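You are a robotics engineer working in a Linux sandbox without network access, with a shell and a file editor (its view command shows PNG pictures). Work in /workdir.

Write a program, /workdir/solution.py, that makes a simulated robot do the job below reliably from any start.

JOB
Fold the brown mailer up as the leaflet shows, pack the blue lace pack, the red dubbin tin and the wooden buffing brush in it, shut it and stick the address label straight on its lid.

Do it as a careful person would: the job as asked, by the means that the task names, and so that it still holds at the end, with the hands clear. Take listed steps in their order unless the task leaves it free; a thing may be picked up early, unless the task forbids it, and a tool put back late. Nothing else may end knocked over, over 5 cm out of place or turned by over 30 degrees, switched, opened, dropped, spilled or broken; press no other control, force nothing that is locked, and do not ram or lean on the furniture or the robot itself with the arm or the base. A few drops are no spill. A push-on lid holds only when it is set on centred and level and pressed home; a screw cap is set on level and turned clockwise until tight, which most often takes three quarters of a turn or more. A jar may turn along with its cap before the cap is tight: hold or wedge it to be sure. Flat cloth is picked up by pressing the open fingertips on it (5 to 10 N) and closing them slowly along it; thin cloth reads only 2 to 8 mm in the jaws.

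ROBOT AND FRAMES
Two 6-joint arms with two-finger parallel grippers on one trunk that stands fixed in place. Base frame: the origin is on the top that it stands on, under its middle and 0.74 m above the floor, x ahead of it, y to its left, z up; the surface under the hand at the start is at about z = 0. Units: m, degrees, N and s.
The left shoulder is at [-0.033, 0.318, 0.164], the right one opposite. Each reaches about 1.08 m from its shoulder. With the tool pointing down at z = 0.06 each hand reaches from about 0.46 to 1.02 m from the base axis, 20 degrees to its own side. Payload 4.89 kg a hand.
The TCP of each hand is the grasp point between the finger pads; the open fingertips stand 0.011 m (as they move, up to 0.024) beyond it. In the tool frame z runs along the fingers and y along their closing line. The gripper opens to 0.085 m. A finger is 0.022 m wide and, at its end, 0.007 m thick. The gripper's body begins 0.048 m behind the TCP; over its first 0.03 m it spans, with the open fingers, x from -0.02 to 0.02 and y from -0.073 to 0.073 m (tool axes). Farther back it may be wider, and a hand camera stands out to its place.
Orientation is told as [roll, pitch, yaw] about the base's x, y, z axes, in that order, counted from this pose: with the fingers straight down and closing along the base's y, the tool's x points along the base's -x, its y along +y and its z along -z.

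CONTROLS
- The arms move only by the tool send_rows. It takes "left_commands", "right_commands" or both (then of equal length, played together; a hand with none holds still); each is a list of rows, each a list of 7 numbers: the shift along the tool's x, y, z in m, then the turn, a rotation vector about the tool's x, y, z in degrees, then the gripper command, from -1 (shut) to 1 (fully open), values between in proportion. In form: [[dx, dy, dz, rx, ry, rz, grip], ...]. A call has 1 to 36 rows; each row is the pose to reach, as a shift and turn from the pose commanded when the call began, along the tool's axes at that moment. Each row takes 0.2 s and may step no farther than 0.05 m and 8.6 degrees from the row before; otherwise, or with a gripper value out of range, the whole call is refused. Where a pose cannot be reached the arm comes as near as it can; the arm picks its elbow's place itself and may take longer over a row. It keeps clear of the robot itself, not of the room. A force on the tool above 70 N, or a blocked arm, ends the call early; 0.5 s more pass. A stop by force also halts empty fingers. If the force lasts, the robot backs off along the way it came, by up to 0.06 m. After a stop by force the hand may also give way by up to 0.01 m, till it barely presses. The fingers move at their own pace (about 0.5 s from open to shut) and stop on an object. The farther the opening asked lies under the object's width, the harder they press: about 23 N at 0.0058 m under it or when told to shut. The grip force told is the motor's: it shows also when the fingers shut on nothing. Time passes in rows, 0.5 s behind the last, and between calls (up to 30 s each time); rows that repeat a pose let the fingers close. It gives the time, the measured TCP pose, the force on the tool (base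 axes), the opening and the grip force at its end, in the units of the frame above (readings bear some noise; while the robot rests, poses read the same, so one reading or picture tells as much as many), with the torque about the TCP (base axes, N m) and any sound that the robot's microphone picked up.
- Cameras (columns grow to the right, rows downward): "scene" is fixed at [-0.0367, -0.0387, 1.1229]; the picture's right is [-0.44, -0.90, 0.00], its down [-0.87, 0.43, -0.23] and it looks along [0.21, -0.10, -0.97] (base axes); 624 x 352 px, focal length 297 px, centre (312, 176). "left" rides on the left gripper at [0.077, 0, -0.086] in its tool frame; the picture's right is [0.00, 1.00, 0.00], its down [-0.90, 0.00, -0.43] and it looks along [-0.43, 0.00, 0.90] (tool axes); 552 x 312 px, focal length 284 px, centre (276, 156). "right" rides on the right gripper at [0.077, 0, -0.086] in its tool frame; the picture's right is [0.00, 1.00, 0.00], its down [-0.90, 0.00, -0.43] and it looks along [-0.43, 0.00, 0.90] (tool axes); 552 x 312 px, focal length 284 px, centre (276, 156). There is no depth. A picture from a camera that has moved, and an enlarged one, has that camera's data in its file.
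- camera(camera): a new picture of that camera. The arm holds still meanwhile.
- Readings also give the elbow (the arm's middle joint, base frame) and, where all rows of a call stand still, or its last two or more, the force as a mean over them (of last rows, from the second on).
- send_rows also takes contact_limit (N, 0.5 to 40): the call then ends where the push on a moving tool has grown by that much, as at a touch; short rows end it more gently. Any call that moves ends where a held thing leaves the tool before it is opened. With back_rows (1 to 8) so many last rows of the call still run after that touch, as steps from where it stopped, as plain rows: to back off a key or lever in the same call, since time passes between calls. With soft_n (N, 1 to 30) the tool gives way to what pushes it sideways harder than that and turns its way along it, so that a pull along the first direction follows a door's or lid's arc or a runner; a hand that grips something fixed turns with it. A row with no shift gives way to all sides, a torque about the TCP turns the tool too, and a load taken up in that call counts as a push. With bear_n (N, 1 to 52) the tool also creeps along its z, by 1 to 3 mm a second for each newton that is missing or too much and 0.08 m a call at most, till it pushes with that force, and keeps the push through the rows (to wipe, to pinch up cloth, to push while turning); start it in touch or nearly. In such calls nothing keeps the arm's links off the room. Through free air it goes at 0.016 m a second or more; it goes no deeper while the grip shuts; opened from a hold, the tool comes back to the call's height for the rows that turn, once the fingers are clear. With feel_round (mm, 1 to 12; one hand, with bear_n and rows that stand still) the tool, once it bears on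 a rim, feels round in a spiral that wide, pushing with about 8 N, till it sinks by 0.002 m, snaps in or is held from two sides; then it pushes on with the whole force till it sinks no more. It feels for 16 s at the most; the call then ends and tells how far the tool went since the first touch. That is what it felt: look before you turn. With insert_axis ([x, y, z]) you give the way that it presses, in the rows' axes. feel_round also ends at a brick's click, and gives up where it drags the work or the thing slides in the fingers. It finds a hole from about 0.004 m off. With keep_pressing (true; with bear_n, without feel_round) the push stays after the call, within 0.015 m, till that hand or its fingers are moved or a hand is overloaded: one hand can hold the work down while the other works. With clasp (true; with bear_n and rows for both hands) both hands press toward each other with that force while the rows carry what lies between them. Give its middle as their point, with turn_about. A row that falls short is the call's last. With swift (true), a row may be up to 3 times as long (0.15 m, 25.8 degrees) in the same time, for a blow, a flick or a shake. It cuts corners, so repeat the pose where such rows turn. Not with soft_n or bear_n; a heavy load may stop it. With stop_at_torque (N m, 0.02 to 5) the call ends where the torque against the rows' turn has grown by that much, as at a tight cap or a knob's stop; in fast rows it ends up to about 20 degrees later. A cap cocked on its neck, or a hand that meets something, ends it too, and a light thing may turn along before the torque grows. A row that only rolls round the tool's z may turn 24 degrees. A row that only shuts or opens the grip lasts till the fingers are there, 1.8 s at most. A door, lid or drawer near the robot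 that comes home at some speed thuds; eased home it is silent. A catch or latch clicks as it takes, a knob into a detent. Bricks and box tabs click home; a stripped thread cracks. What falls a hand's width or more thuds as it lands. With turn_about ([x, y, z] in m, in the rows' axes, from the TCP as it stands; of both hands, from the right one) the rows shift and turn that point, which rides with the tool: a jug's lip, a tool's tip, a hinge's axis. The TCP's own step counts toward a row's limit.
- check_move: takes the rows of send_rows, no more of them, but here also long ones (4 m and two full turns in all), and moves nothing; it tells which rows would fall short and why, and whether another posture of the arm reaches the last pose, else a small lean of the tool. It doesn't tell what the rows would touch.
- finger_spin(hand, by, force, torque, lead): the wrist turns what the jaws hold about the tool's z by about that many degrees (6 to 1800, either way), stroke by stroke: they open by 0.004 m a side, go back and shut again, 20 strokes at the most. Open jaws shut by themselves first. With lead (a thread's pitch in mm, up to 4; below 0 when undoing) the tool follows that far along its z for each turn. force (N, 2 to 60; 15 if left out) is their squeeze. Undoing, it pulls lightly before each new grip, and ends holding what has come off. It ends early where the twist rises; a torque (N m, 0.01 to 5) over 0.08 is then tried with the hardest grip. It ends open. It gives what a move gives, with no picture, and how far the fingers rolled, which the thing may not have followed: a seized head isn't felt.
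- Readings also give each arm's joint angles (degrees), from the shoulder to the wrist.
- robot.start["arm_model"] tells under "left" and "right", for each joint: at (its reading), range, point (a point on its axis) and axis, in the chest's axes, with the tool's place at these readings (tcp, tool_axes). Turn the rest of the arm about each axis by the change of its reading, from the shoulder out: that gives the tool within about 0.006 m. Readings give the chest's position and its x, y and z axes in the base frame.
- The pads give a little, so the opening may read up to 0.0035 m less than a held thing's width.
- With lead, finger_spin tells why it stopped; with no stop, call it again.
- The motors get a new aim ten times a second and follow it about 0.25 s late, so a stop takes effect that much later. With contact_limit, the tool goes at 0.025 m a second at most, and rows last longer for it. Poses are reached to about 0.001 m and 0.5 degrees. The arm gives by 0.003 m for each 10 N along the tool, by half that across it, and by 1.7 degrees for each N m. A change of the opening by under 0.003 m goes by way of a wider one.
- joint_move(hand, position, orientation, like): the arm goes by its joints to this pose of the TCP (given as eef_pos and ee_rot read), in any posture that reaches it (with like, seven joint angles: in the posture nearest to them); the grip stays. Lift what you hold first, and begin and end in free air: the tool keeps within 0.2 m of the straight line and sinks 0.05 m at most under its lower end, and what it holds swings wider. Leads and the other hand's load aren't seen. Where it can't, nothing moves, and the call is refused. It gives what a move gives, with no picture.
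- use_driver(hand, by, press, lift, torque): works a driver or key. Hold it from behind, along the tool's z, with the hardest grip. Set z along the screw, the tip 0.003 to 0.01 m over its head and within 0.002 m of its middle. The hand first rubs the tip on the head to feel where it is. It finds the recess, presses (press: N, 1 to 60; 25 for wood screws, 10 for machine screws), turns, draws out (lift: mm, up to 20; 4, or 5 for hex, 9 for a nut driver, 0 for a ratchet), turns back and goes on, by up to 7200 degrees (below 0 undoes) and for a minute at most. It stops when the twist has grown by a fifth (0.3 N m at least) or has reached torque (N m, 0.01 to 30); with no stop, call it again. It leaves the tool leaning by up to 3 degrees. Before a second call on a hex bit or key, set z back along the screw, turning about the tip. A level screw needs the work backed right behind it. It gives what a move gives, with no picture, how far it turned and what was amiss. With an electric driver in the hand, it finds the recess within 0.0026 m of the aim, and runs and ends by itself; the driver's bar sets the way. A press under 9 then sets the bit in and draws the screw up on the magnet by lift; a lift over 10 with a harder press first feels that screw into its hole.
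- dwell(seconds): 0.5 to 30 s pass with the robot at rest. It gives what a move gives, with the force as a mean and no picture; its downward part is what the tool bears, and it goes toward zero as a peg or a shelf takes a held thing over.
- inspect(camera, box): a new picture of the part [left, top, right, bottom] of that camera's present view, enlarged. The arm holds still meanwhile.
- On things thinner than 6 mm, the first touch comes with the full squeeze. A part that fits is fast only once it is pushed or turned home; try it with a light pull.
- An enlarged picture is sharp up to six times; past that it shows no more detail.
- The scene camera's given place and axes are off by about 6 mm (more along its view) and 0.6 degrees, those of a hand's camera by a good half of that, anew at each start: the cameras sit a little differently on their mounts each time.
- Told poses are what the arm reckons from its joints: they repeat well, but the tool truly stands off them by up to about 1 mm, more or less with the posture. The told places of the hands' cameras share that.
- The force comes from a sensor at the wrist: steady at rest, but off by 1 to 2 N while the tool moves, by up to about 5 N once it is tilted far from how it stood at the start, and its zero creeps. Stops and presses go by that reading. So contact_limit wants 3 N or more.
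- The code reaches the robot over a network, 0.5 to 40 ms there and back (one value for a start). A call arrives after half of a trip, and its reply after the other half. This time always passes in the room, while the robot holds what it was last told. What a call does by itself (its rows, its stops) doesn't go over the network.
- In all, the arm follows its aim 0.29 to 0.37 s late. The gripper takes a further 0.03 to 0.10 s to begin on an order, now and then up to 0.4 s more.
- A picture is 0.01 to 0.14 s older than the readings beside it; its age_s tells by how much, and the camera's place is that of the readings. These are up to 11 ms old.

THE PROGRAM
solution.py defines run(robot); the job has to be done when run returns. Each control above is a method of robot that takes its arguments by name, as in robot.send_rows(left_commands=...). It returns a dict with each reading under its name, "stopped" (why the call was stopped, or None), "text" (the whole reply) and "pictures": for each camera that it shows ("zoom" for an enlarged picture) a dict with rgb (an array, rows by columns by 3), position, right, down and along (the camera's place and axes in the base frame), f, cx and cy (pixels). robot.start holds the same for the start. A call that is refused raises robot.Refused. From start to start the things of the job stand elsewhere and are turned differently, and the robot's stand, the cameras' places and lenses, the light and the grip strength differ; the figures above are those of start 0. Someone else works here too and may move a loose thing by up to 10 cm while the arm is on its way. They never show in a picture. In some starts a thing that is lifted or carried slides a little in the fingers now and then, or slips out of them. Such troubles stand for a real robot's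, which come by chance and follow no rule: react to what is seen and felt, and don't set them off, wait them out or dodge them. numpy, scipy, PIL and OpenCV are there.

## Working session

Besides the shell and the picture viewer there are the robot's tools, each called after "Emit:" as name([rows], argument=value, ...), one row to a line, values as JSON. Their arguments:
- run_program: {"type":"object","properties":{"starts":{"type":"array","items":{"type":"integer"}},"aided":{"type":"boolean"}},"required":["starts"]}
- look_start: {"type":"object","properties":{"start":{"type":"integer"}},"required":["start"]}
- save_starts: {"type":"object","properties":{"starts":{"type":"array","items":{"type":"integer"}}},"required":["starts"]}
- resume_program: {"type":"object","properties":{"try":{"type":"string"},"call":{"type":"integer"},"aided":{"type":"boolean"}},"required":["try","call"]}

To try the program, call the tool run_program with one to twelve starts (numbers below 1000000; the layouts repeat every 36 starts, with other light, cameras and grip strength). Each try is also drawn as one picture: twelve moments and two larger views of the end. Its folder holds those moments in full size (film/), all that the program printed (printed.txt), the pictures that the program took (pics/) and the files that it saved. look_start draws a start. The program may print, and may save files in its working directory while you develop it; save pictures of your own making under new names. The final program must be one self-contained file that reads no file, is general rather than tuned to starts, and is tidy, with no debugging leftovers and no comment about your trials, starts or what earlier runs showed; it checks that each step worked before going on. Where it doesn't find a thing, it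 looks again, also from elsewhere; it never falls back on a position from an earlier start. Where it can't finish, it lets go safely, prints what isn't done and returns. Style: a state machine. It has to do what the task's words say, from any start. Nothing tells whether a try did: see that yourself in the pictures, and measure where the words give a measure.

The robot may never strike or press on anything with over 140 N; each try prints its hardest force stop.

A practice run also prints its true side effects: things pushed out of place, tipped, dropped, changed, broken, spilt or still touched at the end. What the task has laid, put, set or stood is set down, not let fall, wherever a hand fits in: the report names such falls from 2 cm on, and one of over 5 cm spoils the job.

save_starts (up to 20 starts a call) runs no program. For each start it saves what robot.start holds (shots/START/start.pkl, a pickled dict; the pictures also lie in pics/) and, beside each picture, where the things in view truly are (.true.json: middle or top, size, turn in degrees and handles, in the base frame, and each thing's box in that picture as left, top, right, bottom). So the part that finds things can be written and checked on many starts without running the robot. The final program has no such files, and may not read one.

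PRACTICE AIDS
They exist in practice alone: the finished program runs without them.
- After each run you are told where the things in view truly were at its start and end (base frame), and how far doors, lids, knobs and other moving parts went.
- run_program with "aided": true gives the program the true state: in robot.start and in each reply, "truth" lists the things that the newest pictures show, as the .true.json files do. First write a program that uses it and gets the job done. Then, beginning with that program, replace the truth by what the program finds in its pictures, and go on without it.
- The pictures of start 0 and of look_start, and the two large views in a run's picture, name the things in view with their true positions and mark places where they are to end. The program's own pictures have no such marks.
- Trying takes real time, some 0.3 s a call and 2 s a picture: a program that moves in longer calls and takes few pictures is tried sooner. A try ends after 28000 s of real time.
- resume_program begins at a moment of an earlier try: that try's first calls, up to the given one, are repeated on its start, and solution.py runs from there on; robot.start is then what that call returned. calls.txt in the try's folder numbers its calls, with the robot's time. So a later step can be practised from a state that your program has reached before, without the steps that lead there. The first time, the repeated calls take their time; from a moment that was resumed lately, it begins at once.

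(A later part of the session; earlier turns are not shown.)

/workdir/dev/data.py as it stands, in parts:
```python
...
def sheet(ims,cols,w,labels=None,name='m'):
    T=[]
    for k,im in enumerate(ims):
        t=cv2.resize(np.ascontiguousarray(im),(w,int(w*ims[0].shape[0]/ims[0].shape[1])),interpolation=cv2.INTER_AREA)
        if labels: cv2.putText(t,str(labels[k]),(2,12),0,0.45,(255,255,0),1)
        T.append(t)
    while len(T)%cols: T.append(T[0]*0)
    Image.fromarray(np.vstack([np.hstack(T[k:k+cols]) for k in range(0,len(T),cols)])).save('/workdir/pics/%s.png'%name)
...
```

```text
pick: the lace pack is not between the fingers
verify: the step 'pack' did not work
The parcel is packed, shut and labelled.

start 255: the program ran to its end; ended at 1133 s after 523 calls; force stops 5, the hardest at 96 N; side effects: none; picture: runs/095_start255/film.png
truly, at the start (base frame, m): brown mailer middle [0.214, 0.37, 0.002], turned 104.0 degrees; blue lace pack middle [0.145, 0.87, 0.018], turned 130.0 degrees; red dubbin tin middle [0.077, 0.811, 0.018], turned 126.0 degrees; wooden buffing brush middle [0.016, 0.744, 0.019], turned 137.0 degrees; address label middle [0.2, -0.017, 0.075], turned 71.0 degrees; goods board middle [0.08, 0.807, 0.005], turned 134.0 degrees; brown mailer right inner wall middle [0.161, 0.588, 0.002], turned to 0.0 degrees (shut 90.0, open 0.0); brown mailer left inner wall middle [0.266, 0.151, 0.002], turned to 0.0 degrees (shut 90.0, open 0.0); brown mailer right wall top middle [0.17, 0.548, 0.002], turned to 0.0 degrees (shut 90.0, open 0.0); brown mailer left front ear middle [0.337, 0.269, 0.002], turned to -0.0 degrees (shut 90.0, open 0.0); brown mailer left wall top middle [0.257, 0.191, 0.002], turned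 to 0.0 degrees (shut 90.0, open 0.0); brown mailer right outer wall middle [0.18, 0.508, 0.002], turned to -0.0 degrees (shut 90.0, open 0.0); brown mailer left outer wall middle [0.247, 0.232, 0.002], turned to -0.0 degrees (shut 90.0, open 0.0); brown mailer right front ear middle [0.277, 0.515, 0.002], turned to -0.0 degrees (shut 90.0, open 0.0); label feeder middle [0.165, -0.005, 0.038], turned 71.0 degrees; brown mailer right back ear middle [0.091, 0.47, 0.002], turned to 0.0 degrees (shut 90.0, open 0.0)
truly, at the end (base frame, m): address label middle [-0.12, -0.131, 0.075], turned -15.0 degrees; brown mailer right wall top middle [0.212, -0.058, 0.079], turned to 80.2 degrees (shut 90.0, open 0.0); brown mailer right lid wing middle [0.221, -0.058, 0.047], turned to 89.7 degrees (shut 90.0, open 0.0); brown mailer right outer wall middle [0.209, -0.058, 0.04], turned to 89.7 degrees (shut 90.0, open 0.0); brown mailer right inner wall middle [0.216, -0.057, 0.042], turned to 99.2 degrees (shut 90.0, open 0.0); brown mailer lid middle [0.31, -0.037, 0.076], turned to 91.3 degrees (shut 90.0, open 0.0); brown mailer tuck flap middle [0.298, 0.019, 0.039], turned to 88.4 degrees (shut 90.0, open 0.0); brown mailer front wall middle [0.298, 0.022, 0.04], turned to 89.3 degrees (shut 90.0, open 0.0); brown mailer back wall middle [0.323, -0.094, 0.04], turned to 91.0 degrees (shut 90.0, open 0.0); brown mailer left wall top middle [0.408, -0.015, 0.079], turned to 83.9 degrees (shut 90.0, open 0.0); brown mailer left inner wall middle [0.405, -0.016, 0.041], turned to 95.5 degrees (shut 90.0, open 0.0); brown mailer left outer wall middle [0.412, -0.015, 0.04], turned to 89.7 degrees (shut 90.0, open 0.0); label feeder middle [-0.111, -0.096, 0.038], turned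 -15.0 degrees
truly, parts that move: brown mailer right inner wall turns from 90 (shut) to 0 (open) degrees: 0 at the start, -0.5 to 109.7 on the way, 99.2 at the end; brown mailer left inner wall turns from 90 (shut) to 0 (open) degrees: 0 at the start, 0 to 108.9 on the way, 95.5 at the end; brown mailer right wall top turns from 90 (shut) to 0 (open) degrees: 0 at the start, -0.7 to 83.6 on the way, 80.2 at the end; brown mailer left front ear turns from 90 (shut) to 0 (open) degrees: -0 at the start, -30.9 to 90 on the way, 89.5 at the end; brown mailer left wall top turns from 90 (shut) to 0 (open) degrees: 0 at the start, -0.6 to 89 on the way, 83.9 at the end; brown mailer right outer wall turns from 90 (shut) to 0 (open) degrees: -0 at the start, -0.5 to 90.3 on the way, 89.7 at the end; brown mailer left outer wall turns from 90 (shut) to 0 (open) degrees: -0 at the start, -8 to 90.3 on the way, 89.7 at the end; brown mailer right front ear turns from 90 (shut) to 0 (open) degrees: -0 at the start, -98.8 to 90 on the way, 89.5 at the end
drag: the arm stopped: stopped in row 35 (right hand): the force on the tool passed its limit at 84 N (the readings are from after the stop); the commanded pose is now the measured one
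drag: the arm stopped: stopped in row 16 (right hand): the force on the tool passed its limit at 82 N (the readings are from after the stop); the commanded pose is now the measured one
drag: the arm stopped: stopped in row 14 (right hand): the force on the tool passed its limit at 96 N (the readings are from after the stop); the commanded pose is now the measured one
drag: the arm stopped: stopped in row 14 (right hand): the force on the tool passed its limit at 96 N (the readings are from after the stop); the commanded pose is now the measured one
drag: the arm stopped: stopped in row 15 (right hand): the force on the tool passed its limit at 93 N (the readings are from after the stop); the commanded pose is now the measured one
verify: the step 'wing' did not work
peel: the feeder has moved
plan: there is no room for the hands
plan: there is no room for the hands
plan: there is no room for the hands
plan: there is no room for the hands
plan: there is no room for the hands
plan: there is no room for the hands
plan: there is no room for the hands
Not done: stick the label on; press the label down

start 256: the program ran to its end; ended at 1025 s after 536 calls; force stops 0; side effects: none; picture: runs/095_start256/film.png
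truly, at the start (base frame, m): brown mailer middle [0.084, -0.196, 0.002], turned -66.0 degrees; blue lace pack middle [0.255, -0.765, 0.018], turned -12.0 degrees; brown mailer inside top [0.087, -0.194, 0.003], turned -66.0 degrees; red dubbin tin middle [0.273, -0.677, 0.018], turned -16.0 degrees; wooden buffing brush middle [0.281, -0.587, 0.019], turned -5.0 degrees; address label middle [0.053, 0.153, 0.075], turned -108.0 degrees; mailer leaflet middle [0.516, -0.223, 0.133], turned -83.0 degrees; brown mailer tuck flap middle [0.344, -0.078, 0.002], turned to -0.0 degrees (shut 90.0, open 0.0); goods board middle [0.268, -0.676, 0.005], turned -8.0 degrees; brown mailer lid middle [0.26, -0.116, 0.002], turned to -0.0 degrees (shut 90.0, open 0.0); brown mailer right lid wing middle [0.309, -0.227, 0.002], turned to 0.0 degrees (shut 90.0, open 0.0); brown mailer left lid wing middle [0.21, -0.006, 0.002], turned to 0.0 degrees (shut 90.0, open 0.0); brown mailer back wall middle [0.173, -0.156, 0.002], turned to -0.0 degrees (shut 90.0, open 0.0)
truly, at the end (base frame, m): address label middle [0.35, 0.21, 0.078], turned 45.0 degrees; brown mailer lid middle [0.34, 0.199, 0.076], turned to 91.3 degrees (shut 90.0, open 0.0); brown mailer right wall top middle [0.411, 0.269, 0.079], turned to 87.2 degrees (shut 90.0, open 0.0); brown mailer left wall top middle [0.268, 0.128, 0.079], turned to 87.0 degrees (shut 90.0, open 0.0); brown mailer right lid wing middle [0.404, 0.264, 0.047], turned to 90.1 degrees (shut 90.0, open 0.0); brown mailer back wall middle [0.299, 0.24, 0.04], turned to 91.0 degrees (shut 90.0, open 0.0); brown mailer tuck flap middle [0.379, 0.158, 0.039], turned to 88.4 degrees (shut 90.0, open 0.0); brown mailer front wall middle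 [0.382, 0.156, 0.04], turned to 89.3 degrees (shut 90.0, open 0.0); brown mailer right inner wall middle [0.408, 0.266, 0.041], turned to 92.3 degrees (shut 90.0, open 0.0); brown mailer right outer wall middle [0.414, 0.271, 0.04], turned to 89.7 degrees (shut 90.0, open 0.0); brown mailer left lid wing middle [0.273, 0.135, 0.047], turned to 90.0 degrees (shut 90.0, open 0.0); brown mailer left inner wall middle [0.271, 0.131, 0.041], turned to 92.5 degrees (shut 90.0, open 0.0); brown mailer left outer wall middle [0.266, 0.126, 0.04], turned to 89.7 degrees (shut 90.0, open 0.0); label feeder middle [0.087, 0.143, 0.038], turned -109.0 degrees; mailer leaflet middle [0.516, -0.223, 0.133], turned -83.0 degrees
truly, parts that move: brown mailer tuck flap turns from 90 (shut) to 0 (open) degrees: -0 at the start, -0 to 117 on the way, 88.4 at the end; brown mailer lid turns from 90 (shut) to 0 (open) degrees: -0 at the start, -4.6 to 91.4 on the way, 91.3 at the end; brown mailer right lid wing turns from 90 (shut) to 0 (open) degrees: 0 at the start, 0 to 156.2 on the way, 90.1 at the end; brown mailer left lid wing turns from 90 (shut) to 0 (open) degrees: 0 at the start, 0 to 156.5 on the way, 90 at the end; brown mailer back wall turns from 90 (shut) to 0 (open) degrees: -0 at the start, -0 to 150.8 on the way, 91 at the end; brown mailer left back ear turns from 90 (shut) to 0 (open) degrees: 0 at the start, -39 to 90 on the way, 89.5 at the end; brown mailer left outer wall turns from 90 (shut) to 0 (open) degrees: -0 at the start, -0 to 90.3 on the way, 89.7 at the end; brown mailer left inner wall turns from 90 (shut) to 0 (open) degrees: 0 at the start, 0 to 109.6 on the way, 92.5 at the end
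The parcel is packed, shut and labelled.

start 257: the program ran to its end; ended at 989 s after 547 calls; force stops 0; side effects: none; picture: runs/095_start257/film.png
truly, at the start (base frame, m): brown mailer middle [0.215, 0.369, 0.002], turned 71.0 degrees; red dubbin tin middle [0.217, 0.817, 0.018], turned -15.0 degrees; wooden buffing brush middle [0.224, 0.907, 0.019], turned -4.0 degrees; address label middle [0.203, 0.031, 0.075], turned 97.0 degrees; goods board middle [0.212, 0.818, 0.005], turned -7.0 degrees; label feeder middle [0.166, 0.027, 0.038], turned 97.0 degrees; brown mailer left front ear middle [0.264, 0.218, 0.002], turned to -0.0 degrees (shut 90.0, open 0.0); brown mailer left inner wall middle [0.14, 0.157, 0.002], turned to 0.0 degrees (shut 90.0, open 0.0); brown mailer left wall top middle [0.154, 0.196, 0.002], turned to 0.0 degrees (shut 90.0, open 0.0); brown mailer left outer wall middle [0.168, 0.235, 0.002], turned to -0.0 degrees (shut 90.0, open 0.0); brown mailer front wall middle [0.306, 0.337, 0.002], turned to 0.0 degrees (shut 90.0, open 0.0); brown mailer right inner wall middle [0.289, 0.582, 0.002], turned to 0.0 degrees (shut 90.0, open 0.0); brown mailer right wall top middle [0.275, 0.543, 0.002], turned to 0.0 degrees (shut 90.0, open 0.0)
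truly, at the end (base frame, m): address label middle [0.337, -0.137, 0.078], turned 6.0 degrees; brown mailer lid middle [0.322, -0.139, 0.076], turned to 91.3 degrees (shut 90.0, open 0.0); brown mailer right wall top middle [0.422, -0.129, 0.079], turned to 80.2 degrees (shut 90.0, open 0.0); brown mailer left wall top middle [0.222, -0.15, 0.079], turned to 85.9 degrees (shut 90.0, open 0.0); brown mailer back wall middle [0.316, -0.082, 0.04], turned to 91.0 degrees (shut 90.0, open 0.0); brown mailer right lid wing middle [0.413, -0.128, 0.047], turned to 89.8 degrees (shut 90.0, open 0.0); brown mailer tuck flap middle [0.328, -0.196, 0.039], turned to 88.4 degrees (shut 90.0, open 0.0); brown mailer front wall middle [0.328, -0.199, 0.04], turned to 89.2 degrees (shut 90.0, open 0.0); brown mailer right inner wall middle [0.418, -0.129, 0.042], turned to 99.2 degrees (shut 90.0, open 0.0); brown mailer right outer wall middle [0.425, -0.129, 0.04], turned to 89.7 degrees (shut 90.0, open 0.0); brown mailer left lid wing middle [0.23, -0.148, 0.047], turned to 89.3 degrees (shut 90.0, open 0.0); brown mailer right front ear middle [0.425, -0.162, 0.039], turned to 89.5 degrees (shut 90.0, open 0.0); brown mailer left inner wall middle [0.226, -0.15, 0.041], turned to 93.5 degrees (shut 90.0, open 0.0); brown mailer left outer wall middle [0.219, -0.151, 0.04], turned to 89.7 degrees (shut 90.0, open 0.0); label feeder middle [0.167, 0.027, 0.038], turned 97.0 degrees
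truly, parts that move: brown mailer left front ear turns from 90 (shut) to 0 (open) degrees: -0 at the start, -7.8 to 90 on the way, 89.5 at the end; brown mailer left inner wall turns from 90 (shut) to 0 (open) degrees: 0 at the start, 0 to 110 on the way, 93.5 at the end; brown mailer left wall top turns from 90 (shut) to 0 (open) degrees: 0 at the start, -0.2 to 88.3 on the way, 85.9 at the end; brown mailer left outer wall turns from 90 (shut) to 0 (open) degrees: -0 at the start, -0 to 90.3 on the way, 89.7 at the end; brown mailer front wall turns from 90 (shut) to 0 (open) degrees: 0 at the start, 0 to 138.9 on the way, 89.2 at the end; brown mailer right inner wall turns from 90 (shut) to 0 (open) degrees: 0 at the start, 0 to 114.1 on the way, 99.2 at the end; brown mailer right wall top turns from 90 (shut) to 0 (open) degrees: 0 at the start, -0.9 to 81.6 on the way, 80.2 at the end; brown mailer right front ear turns from 90 (shut) to 0 (open) degrees: -0 at the start, -7.8 to 90 on the way, 89.5 at the end
front_wall: the arm stopped: row 1 (row 1: the arm would meet the other arm; short by 0.014 m and 1.0 degrees)
The parcel is packed, shut and labelled.

start 258: the program ran to its end; ended at 1140 s after 585 calls; force stops 0; side effects: none; picture: runs/095_start258/film.png
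truly, at the start (base frame, m): brown mailer middle [0.169, -0.24, 0.002], turned 130.0 degrees; blue lace pack middle [0.146, -0.641, 0.018], turned 149.0 degrees; brown mailer inside top [0.166, -0.243, 0.003], turned 130.0 degrees; red dubbin tin middle [0.1, -0.719, 0.018], turned 145.0 degrees; wooden buffing brush middle [0.064, -0.801, 0.019], turned 156.0 degrees; address label middle [0.116, 0.056, 0.075], turned -78.0 degrees; mailer leaflet middle [0.58, -0.274, 0.133], turned -94.0 degrees; goods board middle [0.105, -0.721, 0.005], turned 153.0 degrees; brown mailer front wall middle [0.243, -0.177, 0.002], turned to 0.0 degrees (shut 90.0, open 0.0); brown mailer left front ear middle [0.324, -0.274, 0.002], turned to -0.0 degrees (shut 90.0, open 0.0); label feeder middle [0.152, 0.063, 0.038], turned -78.0 degrees; brown mailer right front ear middle [0.16, -0.081, 0.002], turned to -0.0 degrees (shut 90.0, open 0.0); brown mailer left inner wall middle [0.315, -0.411, 0.002], turned to 0.0 degrees (shut 90.0, open 0.0); brown mailer left outer wall middle [0.261, -0.348, 0.002], turned to -0.0 degrees (shut 90.0, open 0.0)
truly, at the end (base frame, m): address label middle [0.437, 0.292, 0.112], turned 64.0 degrees; brown mailer lid middle [0.432, 0.281, 0.11], turned to 56.0 degrees (shut 90.0, open 0.0); brown mailer tuck flap middle [0.496, 0.251, 0.168], turned to -16.8 degrees (shut 90.0, open 0.0); brown mailer left lid wing middle [0.408, 0.193, 0.085], turned to 93.8 degrees (shut 90.0, open 0.0); brown mailer left wall top middle [0.399, 0.186, 0.079], turned to 86.5 degrees (shut 90.0, open 0.0); brown mailer front wall middle [0.495, 0.252, 0.04], turned to 89.4 degrees (shut 90.0, open 0.0); brown mailer back wall middle [0.388, 0.302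, 0.04], turned to 91.0 degrees (shut 90.0, open 0.0); brown mailer right wall top middle [0.483, 0.368, 0.079], turned to 86.1 degrees (shut 90.0, open 0.0); brown mailer left outer wall middle [0.397, 0.183, 0.04], turned to 89.7 degrees (shut 90.0, open 0.0); brown mailer right outer wall middle [0.484, 0.371, 0.04], turned to 89.7 degrees (shut 90.0, open 0.0); label feeder middle [0.152, 0.062, 0.038], turned -78.0 degrees; mailer leaflet middle [0.58, -0.274, 0.133], turned -94.0 degrees
truly, parts that move: brown mailer front wall turns from 90 (shut) to 0 (open) degrees: 0 at the start, 0 to 147.5 on the way, 89.4 at the end; brown mailer left front ear turns from 90 (shut) to 0 (open) degrees: -0 at the start, -28.4 to 90 on the way, 89.5 at the end; brown mailer right front ear turns from 90 (shut) to 0 (open) degrees: -0 at the start, -28.4 to 90 on the way, 89.5 at the end; brown mailer left inner wall turns from 90 (shut) to 0 (open) degrees: 0 at the start, 0 to 109.3 on the way, 93 at the end; brown mailer left outer wall turns from 90 (shut) to 0 (open) degrees: -0 at the start, -0.1 to 90.3 on the way, 89.7 at the end; brown mailer right inner wall turns from 90 (shut) to 0 (open) degrees: 0 at the start, 0 to 110 on the way, 93.4 at the end; brown mailer right wall top turns from 90 (shut) to 0 (open) degrees: 0 at the start, -0.8 to 98.7 on the way, 86.1 at the end; brown mailer right outer wall turns from 90 (shut) to 0 (open) degrees: -0 at the start, -0 to 90.3 on the way, 89.7 at the end
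smooth: the fingers do not bear where they should
smooth: the mailer has moved
smooth: the mailer has moved
smooth: the mailer has moved
smooth: the mailer has moved
smooth: the mailer has moved
smooth: the mailer has moved
smooth: the mailer has moved
Not done: press the label down

start 259: the program ran to its end; ended at 851 s after 477 calls; force stops 0; side effects: none; picture: runs/095_start259/film.png
truly, at the start (base frame, m): brown mailer middle [0.21, 0.321, 0.002], turned 77.0 degrees; blue lace pack middle [0.144, 0.82, 0.018], turned 150.0 degrees; brown mailer inside top [0.206, 0.322, 0.003], turned 77.0 degrees; red dubbin tin middle [0.1, 0.741, 0.018], turned 146.0 degrees; address label middle [0.198, -0.07, 0.075], turned 78.0 degrees; brown mailer left front ear middle [0.274, 0.176, 0.002], turned to -0.0 degrees (shut 90.0, open 0.0); goods board middle [0.104, 0.739, 0.005], turned 154.0 degrees; brown mailer right inner wall middle [0.262, 0.54, 0.002], turned to 0.0 degrees (shut 90.0, open 0.0); brown mailer front wall middle [0.304, 0.298, 0.002], turned to 0.0 degrees (shut 90.0, open 0.0); brown mailer left wall top middle [0.167, 0.142, 0.002], turned to 0.0 degrees (shut 90.0, open 0.0); label feeder middle [0.162, -0.063, 0.038], turned 78.0 degrees; brown mailer right wall top middle [0.252, 0.5, 0.002], turned to 0.0 degrees (shut 90.0, open 0.0); brown mailer left inner wall middle [0.158, 0.102, 0.002], turned to 0.0 degrees (shut 90.0, open 0.0); brown mailer left outer wall middle [0.177, 0.183, 0.002], turned to -0.0 degrees (shut 90.0, open 0.0); brown mailer right outer wall middle [0.243, 0.459, 0.002], turned to -0.0 degrees (shut 90.0, open 0.0); brown mailer right front ear middle [0.333, 0.422, 0.002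], turned to -0.0 degrees (shut 90.0, open 0.0)
truly, at the end (base frame, m): address label middle [0.362, 0.119, 0.078], turned 9.0 degrees; brown mailer lid middle [0.346, 0.115, 0.076], turned to 91.3 degrees (shut 90.0, open 0.0); brown mailer right wall top middle [0.445, 0.13, 0.079], turned to 85.5 degrees (shut 90.0, open 0.0); brown mailer left wall top middle [0.247, 0.099, 0.079], turned to 85.9 degrees (shut 90.0, open 0.0); brown mailer back wall middle [0.337, 0.172, 0.04], turned to 91.0 degrees (shut 90.0, open 0.0); brown mailer right lid wing middle [0.437, 0.131, 0.047], turned to 89.3 degrees (shut 90.0, open 0.0); brown mailer tuck flap middle [0.355, 0.059, 0.039], turned to 88.4 degrees (shut 90.0, open 0.0); brown mailer front wall middle [0.355, 0.056, 0.04], turned to 89.3 degrees (shut 90.0, open 0.0); brown mailer right inner wall middle [0.441, 0.13, 0.041], turned to 93.9 degrees (shut 90.0, open 0.0); brown mailer right outer wall middle [0.448, 0.131, 0.04], turned to 89.7 degrees (shut 90.0, open 0.0); brown mailer left lid wing middle [0.254, 0.102, 0.047], turned to 89.3 degrees (shut 90.0, open 0.0); brown mailer left inner wall middle [0.251, 0.099, 0.041], turned to 93.6 degrees (shut 90.0, open 0.0); brown mailer left outer wall middle [0.244, 0.098, 0.04], turned to 89.7 degrees (shut 90.0, open 0.0); label feeder middle [0.162, -0.063, 0.038], turned 78.0 degrees
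truly, parts that move: brown mailer left front ear turns from 90 (shut) to 0 (open) degrees: -0 at the start, -29.5 to 89.6 on the way, 89.5 at the end; brown mailer right inner wall turns from 90 (shut) to 0 (open) degrees: 0 at the start, 0 to 111.1 on the way, 93.9 at the end; brown mailer front wall turns from 90 (shut) to 0 (open) degrees: 0 at the start, 0 to 147.7 on the way, 89.3 at the end; brown mailer left wall top turns from 90 (shut) to 0 (open) degrees: 0 at the start, -0.2 to 92.2 on the way, 85.9 at the end; brown mailer right wall top turns from 90 (shut) to 0 (open) degrees: 0 at the start, 0 to 91.1 on the way, 85.5 at the end; brown mailer left inner wall turns from 90 (shut) to 0 (open) degrees: 0 at the start, 0 to 109.7 on the way, 93.6 at the end; brown mailer left outer wall turns from 90 (shut) to 0 (open) degrees: -0 at the start, -0 to 90.3 on the way, 89.7 at the end; brown mailer right outer wall turns from 90 (shut) to 0 (open) degrees: -0 at the start, -0.1 to 90.3 on the way, 89.7 at the end
The parcel is packed, shut and labelled.

start 260: the program ran to its end; ended at 865 s after 502 calls; force stops 0; side effects: none; picture: runs/095_start260/film.png
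truly, at the start (base frame, m): brown mailer middle [0.122, 0.24, 0.002], turned -171.0 degrees; brown mailer inside top [0.122, 0.236, 0.003], turned -171.0 degrees; red dubbin tin middle [0.083, 0.716, 0.018], turned -168.0 degrees; wooden buffing brush middle [0.118, 0.633, 0.019], turned -157.0 degrees; address label middle [0.123, -0.152, 0.075], turned 88.0 degrees; brown mailer left lid wing middle [0.272, 0.069, 0.002], turned to 0.0 degrees (shut 90.0, open 0.0); brown mailer left back ear middle [0.262, 0.165, 0.002], turned to 0.0 degrees (shut 90.0, open 0.0); brown mailer tuck flap middle [0.167, -0.042, 0.002], turned to -0.0 degrees (shut 90.0, open 0.0); brown mailer lid middle [0.152, 0.049, 0.002], turned to -0.0 degrees (shut 90.0, open 0.0); brown mailer left inner wall middle [0.344, 0.276, 0.002], turned to 0.0 degrees (shut 90.0, open 0.0); brown mailer left wall top middle [0.303, 0.269, 0.002], turned to -0.0 degrees (shut 90.0, open 0.0); brown mailer left outer wall middle [0.262, 0.263, 0.002], turned to -0.0 degrees (shut 90.0, open 0.0); brown mailer back wall middle [0.137, 0.144, 0.002], turned to -0.0 degrees (shut 90.0, open 0.0); label feeder middle [0.086, -0.151, 0.038], turned 88.0 degrees
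truly, at the end (base frame, m): address label middle [0.293, 0.055, 0.078], turned -8.0 degrees; brown mailer lid middle [0.276, 0.056, 0.076], turned to 91.3 degrees (shut 90.0, open 0.0); brown mailer right wall top middle [0.375, 0.042, 0.079], turned to 88.0 degrees (shut 90.0, open 0.0); brown mailer left wall top middle [0.177, 0.071, 0.079], turned to 90.7 degrees (shut 90.0, open 0.0); brown mailer right lid wing middle [0.367, 0.045, 0.047], turned to 89.8 degrees (shut 90.0, open 0.0); brown mailer back wall middle [0.284, 0.114, 0.04], turned to 91.0 degrees (shut 90.0, open 0.0); brown mailer tuck flap middle [0.268, 0.0, 0.039], turned to 88.4 degrees (shut 90.0, open 0.0); brown mailer front wall middle [0.267, -0.003, 0.04], turned to 89.3 degrees (shut 90.0, open 0.0); brown mailer right inner wall middle [0.371, 0.042, 0.041], turned to 91.4 degrees (shut 90.0, open 0.0); brown mailer right outer wall middle [0.378, 0.041, 0.04], turned to 89.7 degrees (shut 90.0, open 0.0); brown mailer left lid wing middle [0.185, 0.071, 0.047], turned to 89.4 degrees (shut 90.0, open 0.0); brown mailer left inner wall middle [0.181, 0.07, 0.041], turned to 88.8 degrees (shut 90.0, open 0.0); brown mailer left outer wall middle [0.173, 0.071, 0.04], turned to 89.7 degrees (shut 90.0, open 0.0); label feeder middle [0.086, -0.151, 0.038], turned 88.0 degrees
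truly, parts that move: brown mailer left lid wing turns from 90 (shut) to 0 (open) degrees: 0 at the start, -1.5 to 155.4 on the way, 89.4 at the end; brown mailer left back ear turns from 90 (shut) to 0 (open) degrees: 0 at the start, -31.1 to 89.6 on the way, 89.5 at the end; brown mailer tuck flap turns from 90 (shut) to 0 (open) degrees: -0 at the start, -0 to 116.4 on the way, 88.4 at the end; brown mailer lid turns from 90 (shut) to 0 (open) degrees: -0 at the start, -4.9 to 91.3 on the way, 91.3 at the end; brown mailer left inner wall turns from 90 (shut) to 0 (open) degrees: 0 at the start, 0 to 109.5 on the way, 88.8 at the end; brown mailer left wall top turns from 90 (shut) to 0 (open) degrees: -0 at the start, -0 to 98 on the way, 90.7 at the end; brown mailer left outer wall turns from 90 (shut) to 0 (open) degrees: -0 at the start, -1.2 to 90.3 on the way, 89.7 at the end; brown mailer back wall turns from 90 (shut) to 0 (open) degrees: -0 at the start, -0.2 to 148.9 on the way, 91 at the end
The parcel is packed, shut and labelled.

start 261: the program ran to its end; ended at 395 s after 151 calls; force stops 0; side effects: none; picture: runs/095_start261/film.png
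truly, at the start (base frame, m): brown mailer middle [0.118, 0.269, 0.002], turned -2.0 degrees; blue lace pack middle [0.144, 0.687, 0.018], turned -61.0 degrees; brown mailer inside top [0.118, 0.273, 0.003], turned -2.0 degrees; red dubbin tin middle [0.223, 0.731, 0.018], turned -65.0 degrees; wooden buffing brush middle [0.296, 0.784, 0.019], turned -54.0 degrees; address label middle [0.167, -0.042, 0.075], turned 96.0 degrees; goods board middle [0.22, 0.736, 0.005], turned -57.0 degrees; brown mailer right inner wall middle [0.342, 0.261, 0.002], turned to 0.0 degrees (shut 90.0, open 0.0); brown mailer right front ear middle [0.24, 0.169, 0.002], turned to -0.0 degrees (shut 90.0, open 0.0); brown mailer right outer wall middle [0.259, 0.264, 0.002], turned to -0.0 degrees (shut 90.0, open 0.0); label feeder middle [0.13, -0.046, 0.038], turned 96.0 degrees
truly, at the end (base frame, m): brown mailer middle [0.303, 0.123, 0.002], turned 106.0 degrees; blue lace pack middle [0.144, 0.687, 0.018], turned -61.0 degrees; brown mailer inside top [0.299, 0.122, 0.003], turned 106.0 degrees; red dubbin tin middle [0.223, 0.731, 0.018], turned -65.0 degrees; wooden buffing brush middle [0.296, 0.784, 0.019], turned -54.0 degrees; address label middle [0.167, -0.042, 0.075], turned 96.0 degrees; brown mailer left wall top middle [0.355, -0.054, 0.002], turned to -0.7 degrees (shut 90.0, open 0.0); brown mailer left inner wall middle [0.366, -0.093, 0.002], turned to 0.7 degrees (shut 90.0, open 0.0); brown mailer left outer wall middle [0.343, -0.013, 0.002], turned to 0.1 degrees (shut 90.0, open 0.0); brown mailer left back ear middle [0.274, -0.016, 0.038], turned to -14.6 degrees (shut 90.0, open 0.0); brown mailer left front ear middle [0.407, 0.022, 0.037],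 turned to -13.4 degrees (shut 90.0, open 0.0); brown mailer left lid wing middle [0.277, -0.01, 0.135], turned to 0.2 degrees (shut 90.0, open 0.0); brown mailer tuck flap middle [0.242, 0.105, 0.228], turned to 1.2 degrees (shut 90.0, open 0.0); brown mailer lid middle [0.243, 0.106, 0.136], turned to 0.9 degrees (shut 90.0, open 0.0); brown mailer back wall middle [0.245, 0.106, 0.04], turned to 88.1 degrees (shut 90.0, open 0.0); brown mailer right lid wing middle [0.21, 0.222, 0.135], turned to 0.8 degrees (shut 90.0, open 0.0)
truly, parts that move: brown mailer right inner wall turns from 90 (shut) to 0 (open) degrees: 0 at the start, 0 to 1 on the way, 0.9 at the end; brown mailer right front ear turns from 90 (shut) to 0 (open) degrees: -0 at the start, -29.6 to -0 on the way, -13.5 at the end; brown mailer right outer wall turns from 90 (shut) to 0 (open) degrees: -0 at the start, -0 to 0.3 on the way, 0 at the end; brown mailer right back ear turns from 90 (shut) to 0 (open) degrees: 0 at the start, -31.6 to 0.5 on the way, -31.6 at the end; brown mailer right lid wing turns from 90 (shut) to 0 (open) degrees: 0 at the start, 0 to 1.3 on the way, 0.8 at the end; brown mailer back wall turns from 90 (shut) to 0 (open) degrees: -0 at the start, -0 to 149 on the way, 88.1 at the end; brown mailer front wall turns from 90 (shut) to 0 (open) degrees: 0 at the start, 0 to 147.7 on the way, 80.9 at the end; brown mailer lid turns from 90 (shut) to 0 (open) degrees: -0 at the start, -0.5 to 9 on the way, 0.9 at the end
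plan: there is no room for the hands
plan: there is no room for the hands
plan: there is no room for the hands
plan: there is no room for the hands
plan: there is no room for the hands
plan: there is no room for the hands
plan: there is no room for the hands
plan: there is no room for the hands
Not done: fold up the left side; fold up the right side; pack the lace pack; pack the dubbin tin; pack the buffing brush; shut the mailer; stick the label on; press the label down

start 262: the program ran to its end; ended at 1139 s after 619 calls; force stops 0; side effects: none; picture: runs/095_start262/film.png
truly, at the start (base frame, m): brown mailer middle [0.13, -0.205, 0.002], turned -122.0 degrees; blue lace pack middle [0.414, -0.576, 0.018], turned 102.0 degrees; brown mailer inside top [0.134, -0.208, 0.003], turned -122.0 degrees; red dubbin tin middle [0.326, -0.595, 0.018], turned 98.0 degrees; wooden buffing brush middle [0.24, -0.625, 0.019], turned 109.0 degrees; address label middle [0.097, 0.149, 0.075], turned -82.0 degrees; mailer leaflet middle [0.549, -0.173, 0.133], turned -96.0 degrees; brown mailer left lid wing middle [0.358, -0.204, 0.002], turned to 0.0 degrees (shut 90.0, open 0.0); brown mailer left back ear middle [0.278, -0.148, 0.002], turned to 0.0 degrees (shut 90.0, open 0.0); brown mailer left inner wall middle [0.248, -0.014, 0.002], turned to 0.0 degrees (shut 90.0, open 0.0); brown mailer left wall top middle [0.227, -0.049, 0.002], turned to 0.0 degrees (shut 90.0, open 0.0); brown mailer left outer wall middle [0.205, -0.085, 0.002], turned to -0.0 degrees (shut 90.0, open 0.0); goods board middle [0.327, -0.6, 0.005], turned 106.0 degrees; brown mailer lid middle [0.295, -0.307, 0.002], turned to -0.0 degrees (shut 90.0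, open 0.0); brown mailer tuck flap middle [0.373, -0.355, 0.002], turned to -0.0 degrees (shut 90.0, open 0.0); brown mailer back wall middle [0.213, -0.257, 0.002], turned to -0.0 degrees (shut 90.0, open 0.0)
truly, at the end (base frame, m): address label middle [0.568, 0.237, 0.078], turned -175.0 degrees; brown mailer lid middle [0.583, 0.241, 0.076], turned to 91.3 degrees (shut 90.0, open 0.0); brown mailer right wall top middle [0.483, 0.233, 0.079], turned to 89.2 degrees (shut 90.0, open 0.0); brown mailer left wall top middle [0.683, 0.25, 0.079], turned to 87.9 degrees (shut 90.0, open 0.0); brown mailer right lid wing middle [0.491, 0.231, 0.047], turned to 89.9 degrees (shut 90.0, open 0.0); brown mailer back wall middle [0.588, 0.183, 0.04], turned to 91.0 degrees (shut 90.0, open 0.0); brown mailer tuck flap middle [0.578, 0.297, 0.039], turned to 88.3 degrees (shut 90.0, open 0.0); brown mailer front wall middle [0.578, 0.301, 0.04], turned to 89.2 degrees (shut 90.0, open 0.0); brown mailer right inner wall middle [0.487, 0.233, 0.041], turned to 90.2 degrees (shut 90.0, open 0.0); brown mailer right outer wall middle [0.48, 0.232, 0.04], turned to 89.7 degrees (shut 90.0, open 0.0); brown mailer left lid wing middle [0.675, 0.247, 0.047], turned to 89.8 degrees (shut 90.0, open 0.0); brown mailer left inner wall middle [0.679, 0.25, 0.041], turned to 91.5 degrees (shut 90.0, open 0.0); brown mailer left outer wall middle [0.686, 0.25, 0.04], turned to 89.7 degrees (shut 90.0, open 0.0); mailer leaflet middle [0.549, -0.173, 0.133], turned -96.0 degrees; label feeder middle [0.134, 0.155, 0.038], turned -82.0 degrees
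truly, parts that move: brown mailer left lid wing turns from 90 (shut) to 0 (open) degrees: 0 at the start, -6.5 to 156.1 on the way, 89.8 at the end; brown mailer left back ear turns from 90 (shut) to 0 (open) degrees: 0 at the start, -38.1 to 90 on the way, 89.5 at the end; brown mailer left inner wall turns from 90 (shut) to 0 (open) degrees: 0 at the start, 0 to 107.2 on the way, 91.5 at the end; brown mailer left wall top turns from 90 (shut) to 0 (open) degrees: 0 at the start, -0.2 to 98.5 on the way, 87.9 at the end; brown mailer left outer wall turns from 90 (shut) to 0 (open) degrees: -0 at the start, -0 to 90.3 on the way, 89.7 at the end; brown mailer lid turns from 90 (shut) to 0 (open) degrees: -0 at the start, -4.6 to 91.3 on the way, 91.3 at the end; brown mailer tuck flap turns from 90 (shut) to 0 (open) degrees: -0 at the start, -0 to 112.9 on the way, 88.3 at the end; brown mailer back wall turns from 90 (shut) to 0 (open) degrees: -0 at the start, -0 to 150.6 on the way, 91 at the end
side: the mailer has moved
pick: the dubbin tin is not between the fingers
verify: the step 'pack' did not work
The parcel is packed, shut and labelled.

start 263: the program ran to its end; ended at 871 s after 512 calls; force stops 1, the hardest at 70 N; side effects: none; picture: runs/095_start263/film.png
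truly, at the start (base frame, m): brown mailer middle [0.183, -0.243, 0.002], turned 114.0 degrees; blue lace pack middle [0.174, 0.279, 0.018], turned -168.0 degrees; brown mailer inside top [0.179, -0.245, 0.003], turned 114.0 degrees; red dubbin tin middle [0.194, 0.192, 0.018], turned -172.0 degrees; wooden buffing brush middle [0.224, 0.106, 0.019], turned -161.0 degrees; address label middle [0.221, -0.58, 0.075], turned 83.0 degrees; brown mailer left inner wall middle [0.273, -0.449, 0.002], turned to 0.0 degrees (shut 90.0, open 0.0); label feeder middle [0.185, -0.576, 0.038], turned 83.0 degrees; brown mailer left wall top middle [0.257, -0.411, 0.002], turned to 0.0 degrees (shut 90.0, open 0.0); brown mailer left front ear middle [0.322, -0.32, 0.002], turned to -0.0 degrees (shut 90.0, open 0.0); brown mailer left outer wall middle [0.24, -0.373, 0.002], turned to -0.0 degrees (shut 90.0, open 0.0)
truly, at the end (base frame, m): brown mailer middle [0.322, -0.087, 0.002], turned -116.0 degrees; blue lace pack middle [0.174, 0.279, 0.018], turned -168.0 degrees; brown mailer inside top [0.326, -0.088, 0.003], turned -116.0 degrees; red dubbin tin middle [0.194, 0.192, 0.018], turned -172.0 degrees; wooden buffing brush middle [0.224, 0.106, 0.019], turned -161.0 degrees; address label middle [0.221, -0.58, 0.075], turned 83.0 degrees; brown mailer right front ear middle [0.207, -0.171, 0.038], turned to -15.0 degrees (shut 90.0, open 0.0); brown mailer front wall middle [0.268, -0.061, 0.04], turned to 88.0 degrees (shut 90.0, open 0.0); brown mailer right lid wing middle [0.342, -0.23, 0.134], turned to 0.3 degrees (shut 90.0, open 0.0); brown mailer lid middle [0.394, -0.121, 0.134], turned to -0.1 degrees (shut 90.0, open 0.0); brown mailer right outer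 wall middle [0.261, -0.215, 0.002], turned to 0.2 degrees (shut 90.0, open 0.0); brown mailer back wall middle [0.381, -0.115, 0.04], turned to 81.2 degrees (shut 90.0, open 0.0); brown mailer right back ear middle [0.333, -0.231, 0.037], turned to -16.1 degrees (shut 90.0, open 0.0); brown mailer right wall top middle [0.243, -0.253, 0.002], turned to 0.5 degrees (shut 90.0, open 0.0); brown mailer tuck flap middle [0.407, -0.127, 0.226], turned to 0.9 degrees (shut 90.0, open 0.0); brown mailer left lid wing middle [0.446, -0.012, 0.134], turned to 0.6 degrees (shut 90.0, open 0.0)
truly, parts that move: brown mailer left inner wall turns from 90 (shut) to 0 (open) degrees: 0 at the start, 0 to 122.2 on the way, 72.6 at the end; brown mailer left wall top turns from 90 (shut) to 0 (open) degrees: 0 at the start, -0.8 to 70 on the way, 38.7 at the end; brown mailer left front ear turns from 90 (shut) to 0 (open) degrees: -0 at the start, -33.2 to 90 on the way, 86.8 at the end; brown mailer left outer wall turns from 90 (shut) to 0 (open) degrees: -0 at the start, -0.1 to 90.4 on the way, 51.4 at the end; brown mailer right front ear turns from 90 (shut) to 0 (open) degrees: -0 at the start, -33.2 to -0 on the way, -15 at the end; brown mailer right inner wall turns from 90 (shut) to 0 (open) degrees: 0 at the start, 0 to 0.6 on the way, 0.5 at the end; brown mailer right wall top turns from 90 (shut) to 0 (open) degrees: 0 at the start, 0 to 0.8 on the way, 0.5 at the end; brown mailer right outer wall turns from 90 (shut) to 0 (open) degrees: -0 at the start, -0 to 5.3 on the way, 0.2 at the end
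verify: the step 'side' did not work
verify: the step 'side' did not work
verify: the step 'side' did not work
verify: the step 'side' did not work
verify: the step 'side' did not work
verify: the step 'side' did not work
latch: the arm stopped: stopped in row 7 (left hand): the force on the tool passed its limit at 70 N (the readings are from after the stop); the commanded pose is now the measured one
verify: the step 'side' did not work
Not done: fold up the left side; fold up the right side; pack the lace pack; pack the dubbin tin; pack the buffing brush; shut the mailer; stick the label on; press the label down
```

View /workdir/runs/095_start255/film.png

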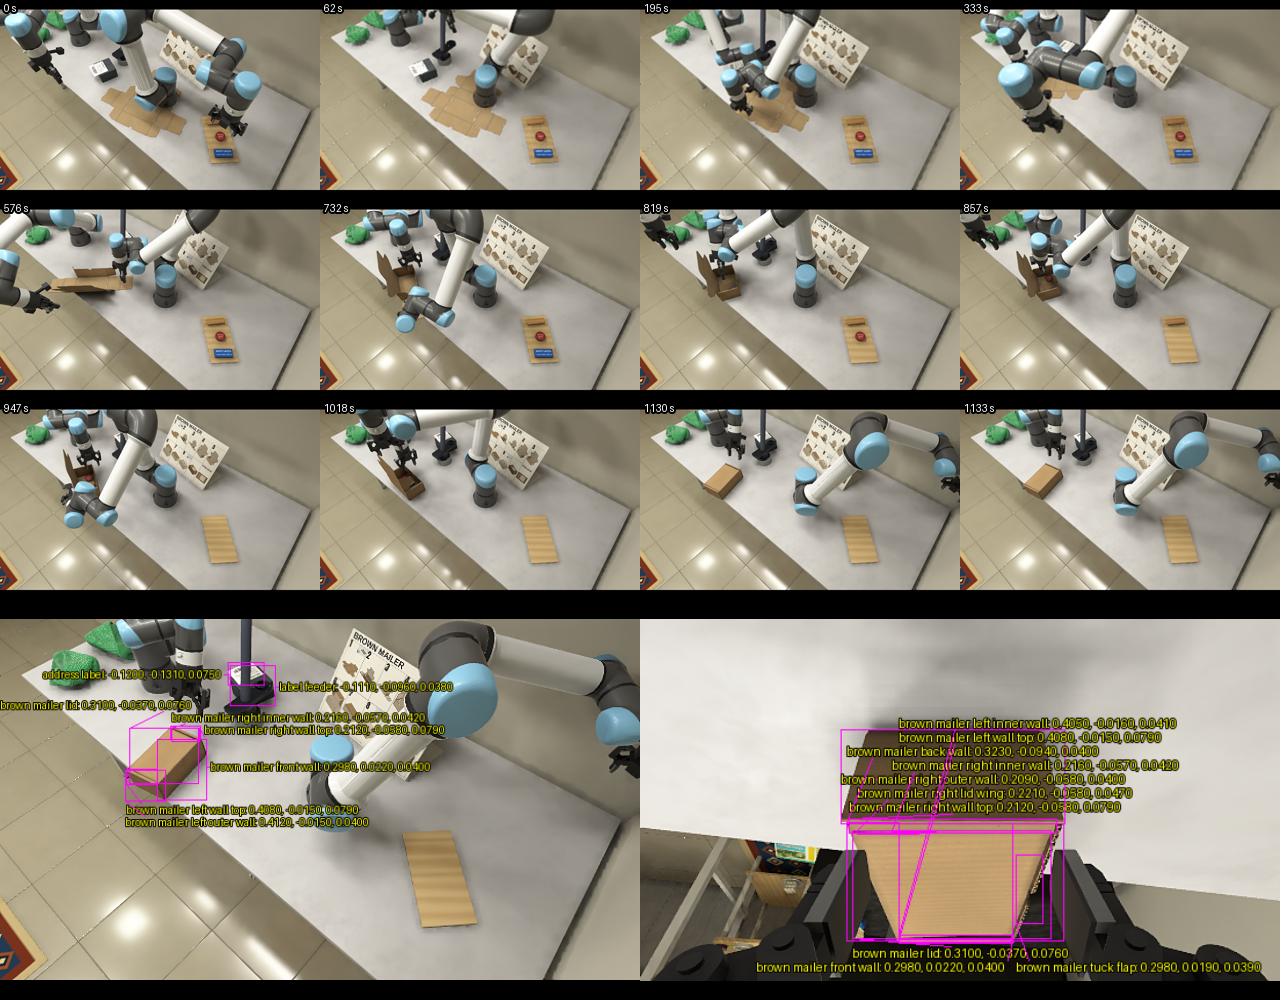

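```bash
cd /workdir/runs/095_start255; ls; ls pics | wc -l; ls pics | head -8; head -c 900 calls.txt; echo; cat pics/$(ls pics | grep json | sed -n 5p) | head -c 600; grep -n -i "stop" calls.txt | cut -c1-200 | head
```

```text
calls.txt
film
film.png
pics
printed.txt
solution.py
408
000_left.json
000_left.png
000_right.json
000_right.png
000_scene.json
000_scene.png
003_left.json
003_left.png
1 6.0 s send_rows
2 6.0 s camera
3 8.7 s send_rows
4 8.7 s camera
5 12.8 s send_rows
6 12.8 s camera
7 16.5 s send_rows
8 16.5 s camera
9 24.6 s send_rows
10 26.4 s send_rows
11 26.4 s camera
12 32.9 s send_rows
13 34.7 s send_rows
14 34.7 s camera
15 37.7 s send_rows
16 37.7 s camera
17 43.2 s send_rows
18 46.7 s send_rows
19 46.7 s camera
20 50.4 s send_rows
21 50.4 s camera
22 56.6 s send_rows
23 62.3 s send_rows
24 64.1 s send_rows
25 64.1 s camera
26 64.8 s camera
27 74.2 s send_rows
28 74.2 s camera
29 79.3 s send_rows
30 82.2 s send_rows
31 82.2 s camera
32 85.9 s send_rows
33 86.0 s camera
34 90.3 s send_rows
35 90.3 s camera
36 93.8 s send_rows
37 96.8 s send_rows
38 96.8 s camera
39 102.7 s send_rows
40 106.1 s send_rows
41 106.1 s camera
42 106.1 s camera
43 106.2 s camera
44 138.8 s send_rows
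45 138.9 s camera
46 138.9 s camera
47 140.4 s send_rows
48 141.8 s send_rows
49 142
{"position": [0.5696, 0.5412, 0.3961], "right": [0.8643, -0.503, -0.002], "down": [-0.3825, -0.6599, 0.6466], "along": [-0.3266, -0.5581, -0.7628], "f": 284.2, "cx": 276.0, "cy": 156.0, "age_s": 0.075}
```

```bash
cd /workdir/dev; cat > cs.py <<'E'
import sys,glob,os,numpy as np
from PIL import Image
from data import sheet
run,a,b,cams=sys.argv[1],int(sys.argv[2]),int(sys.argv[3]),sys.argv[4].split(',')
n=int(sys.argv[5]) if len(sys.argv)>5 else 20; cols=int(sys.argv[6]) if len(sys.argv)>6 else 4
d='/workdir/runs/%s/'%run
T={int(l.split()[0]):l.split()[1] for l in open(d+'calls.txt') if l[0].isdigit()}
cam=[int(l.split()[0]) for l in open(d+'calls.txt') if l.strip().endswith('camera')]
P=sorted(glob.glob(d+'pics/*.png'),key=lambda p:int(os.path.basename(p).split('_')[0]))
print(len(P),len(cam),[os.path.basename(p) for p in P[3:8]],cam[:5])
items=[(c,p) for c,p in zip([0,0,0]+cam,P) if a<=c<=b and os.path.basename(p)[:-4].split('_')[1] in cams]
if len(items)>n: items=[items[k] for k in np.linspace(0,len(items)-1,n).round().astype(int)]
sheet([np.array(Image.open(p).convert('RGB')) for _,p in items],cols,1600//cols,['#%d %s %s'%(c,T.get(c,0),os.path.basename(p)[:-4]) for c,p in items])
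E
python cs.py 095_start255 40 200 scene 24
```

```text
204 201 ['003_left.png', '005_left.png', '008_left.png', '010_left.png', '014_left.png'] [2, 4, 6, 8, 11]
```

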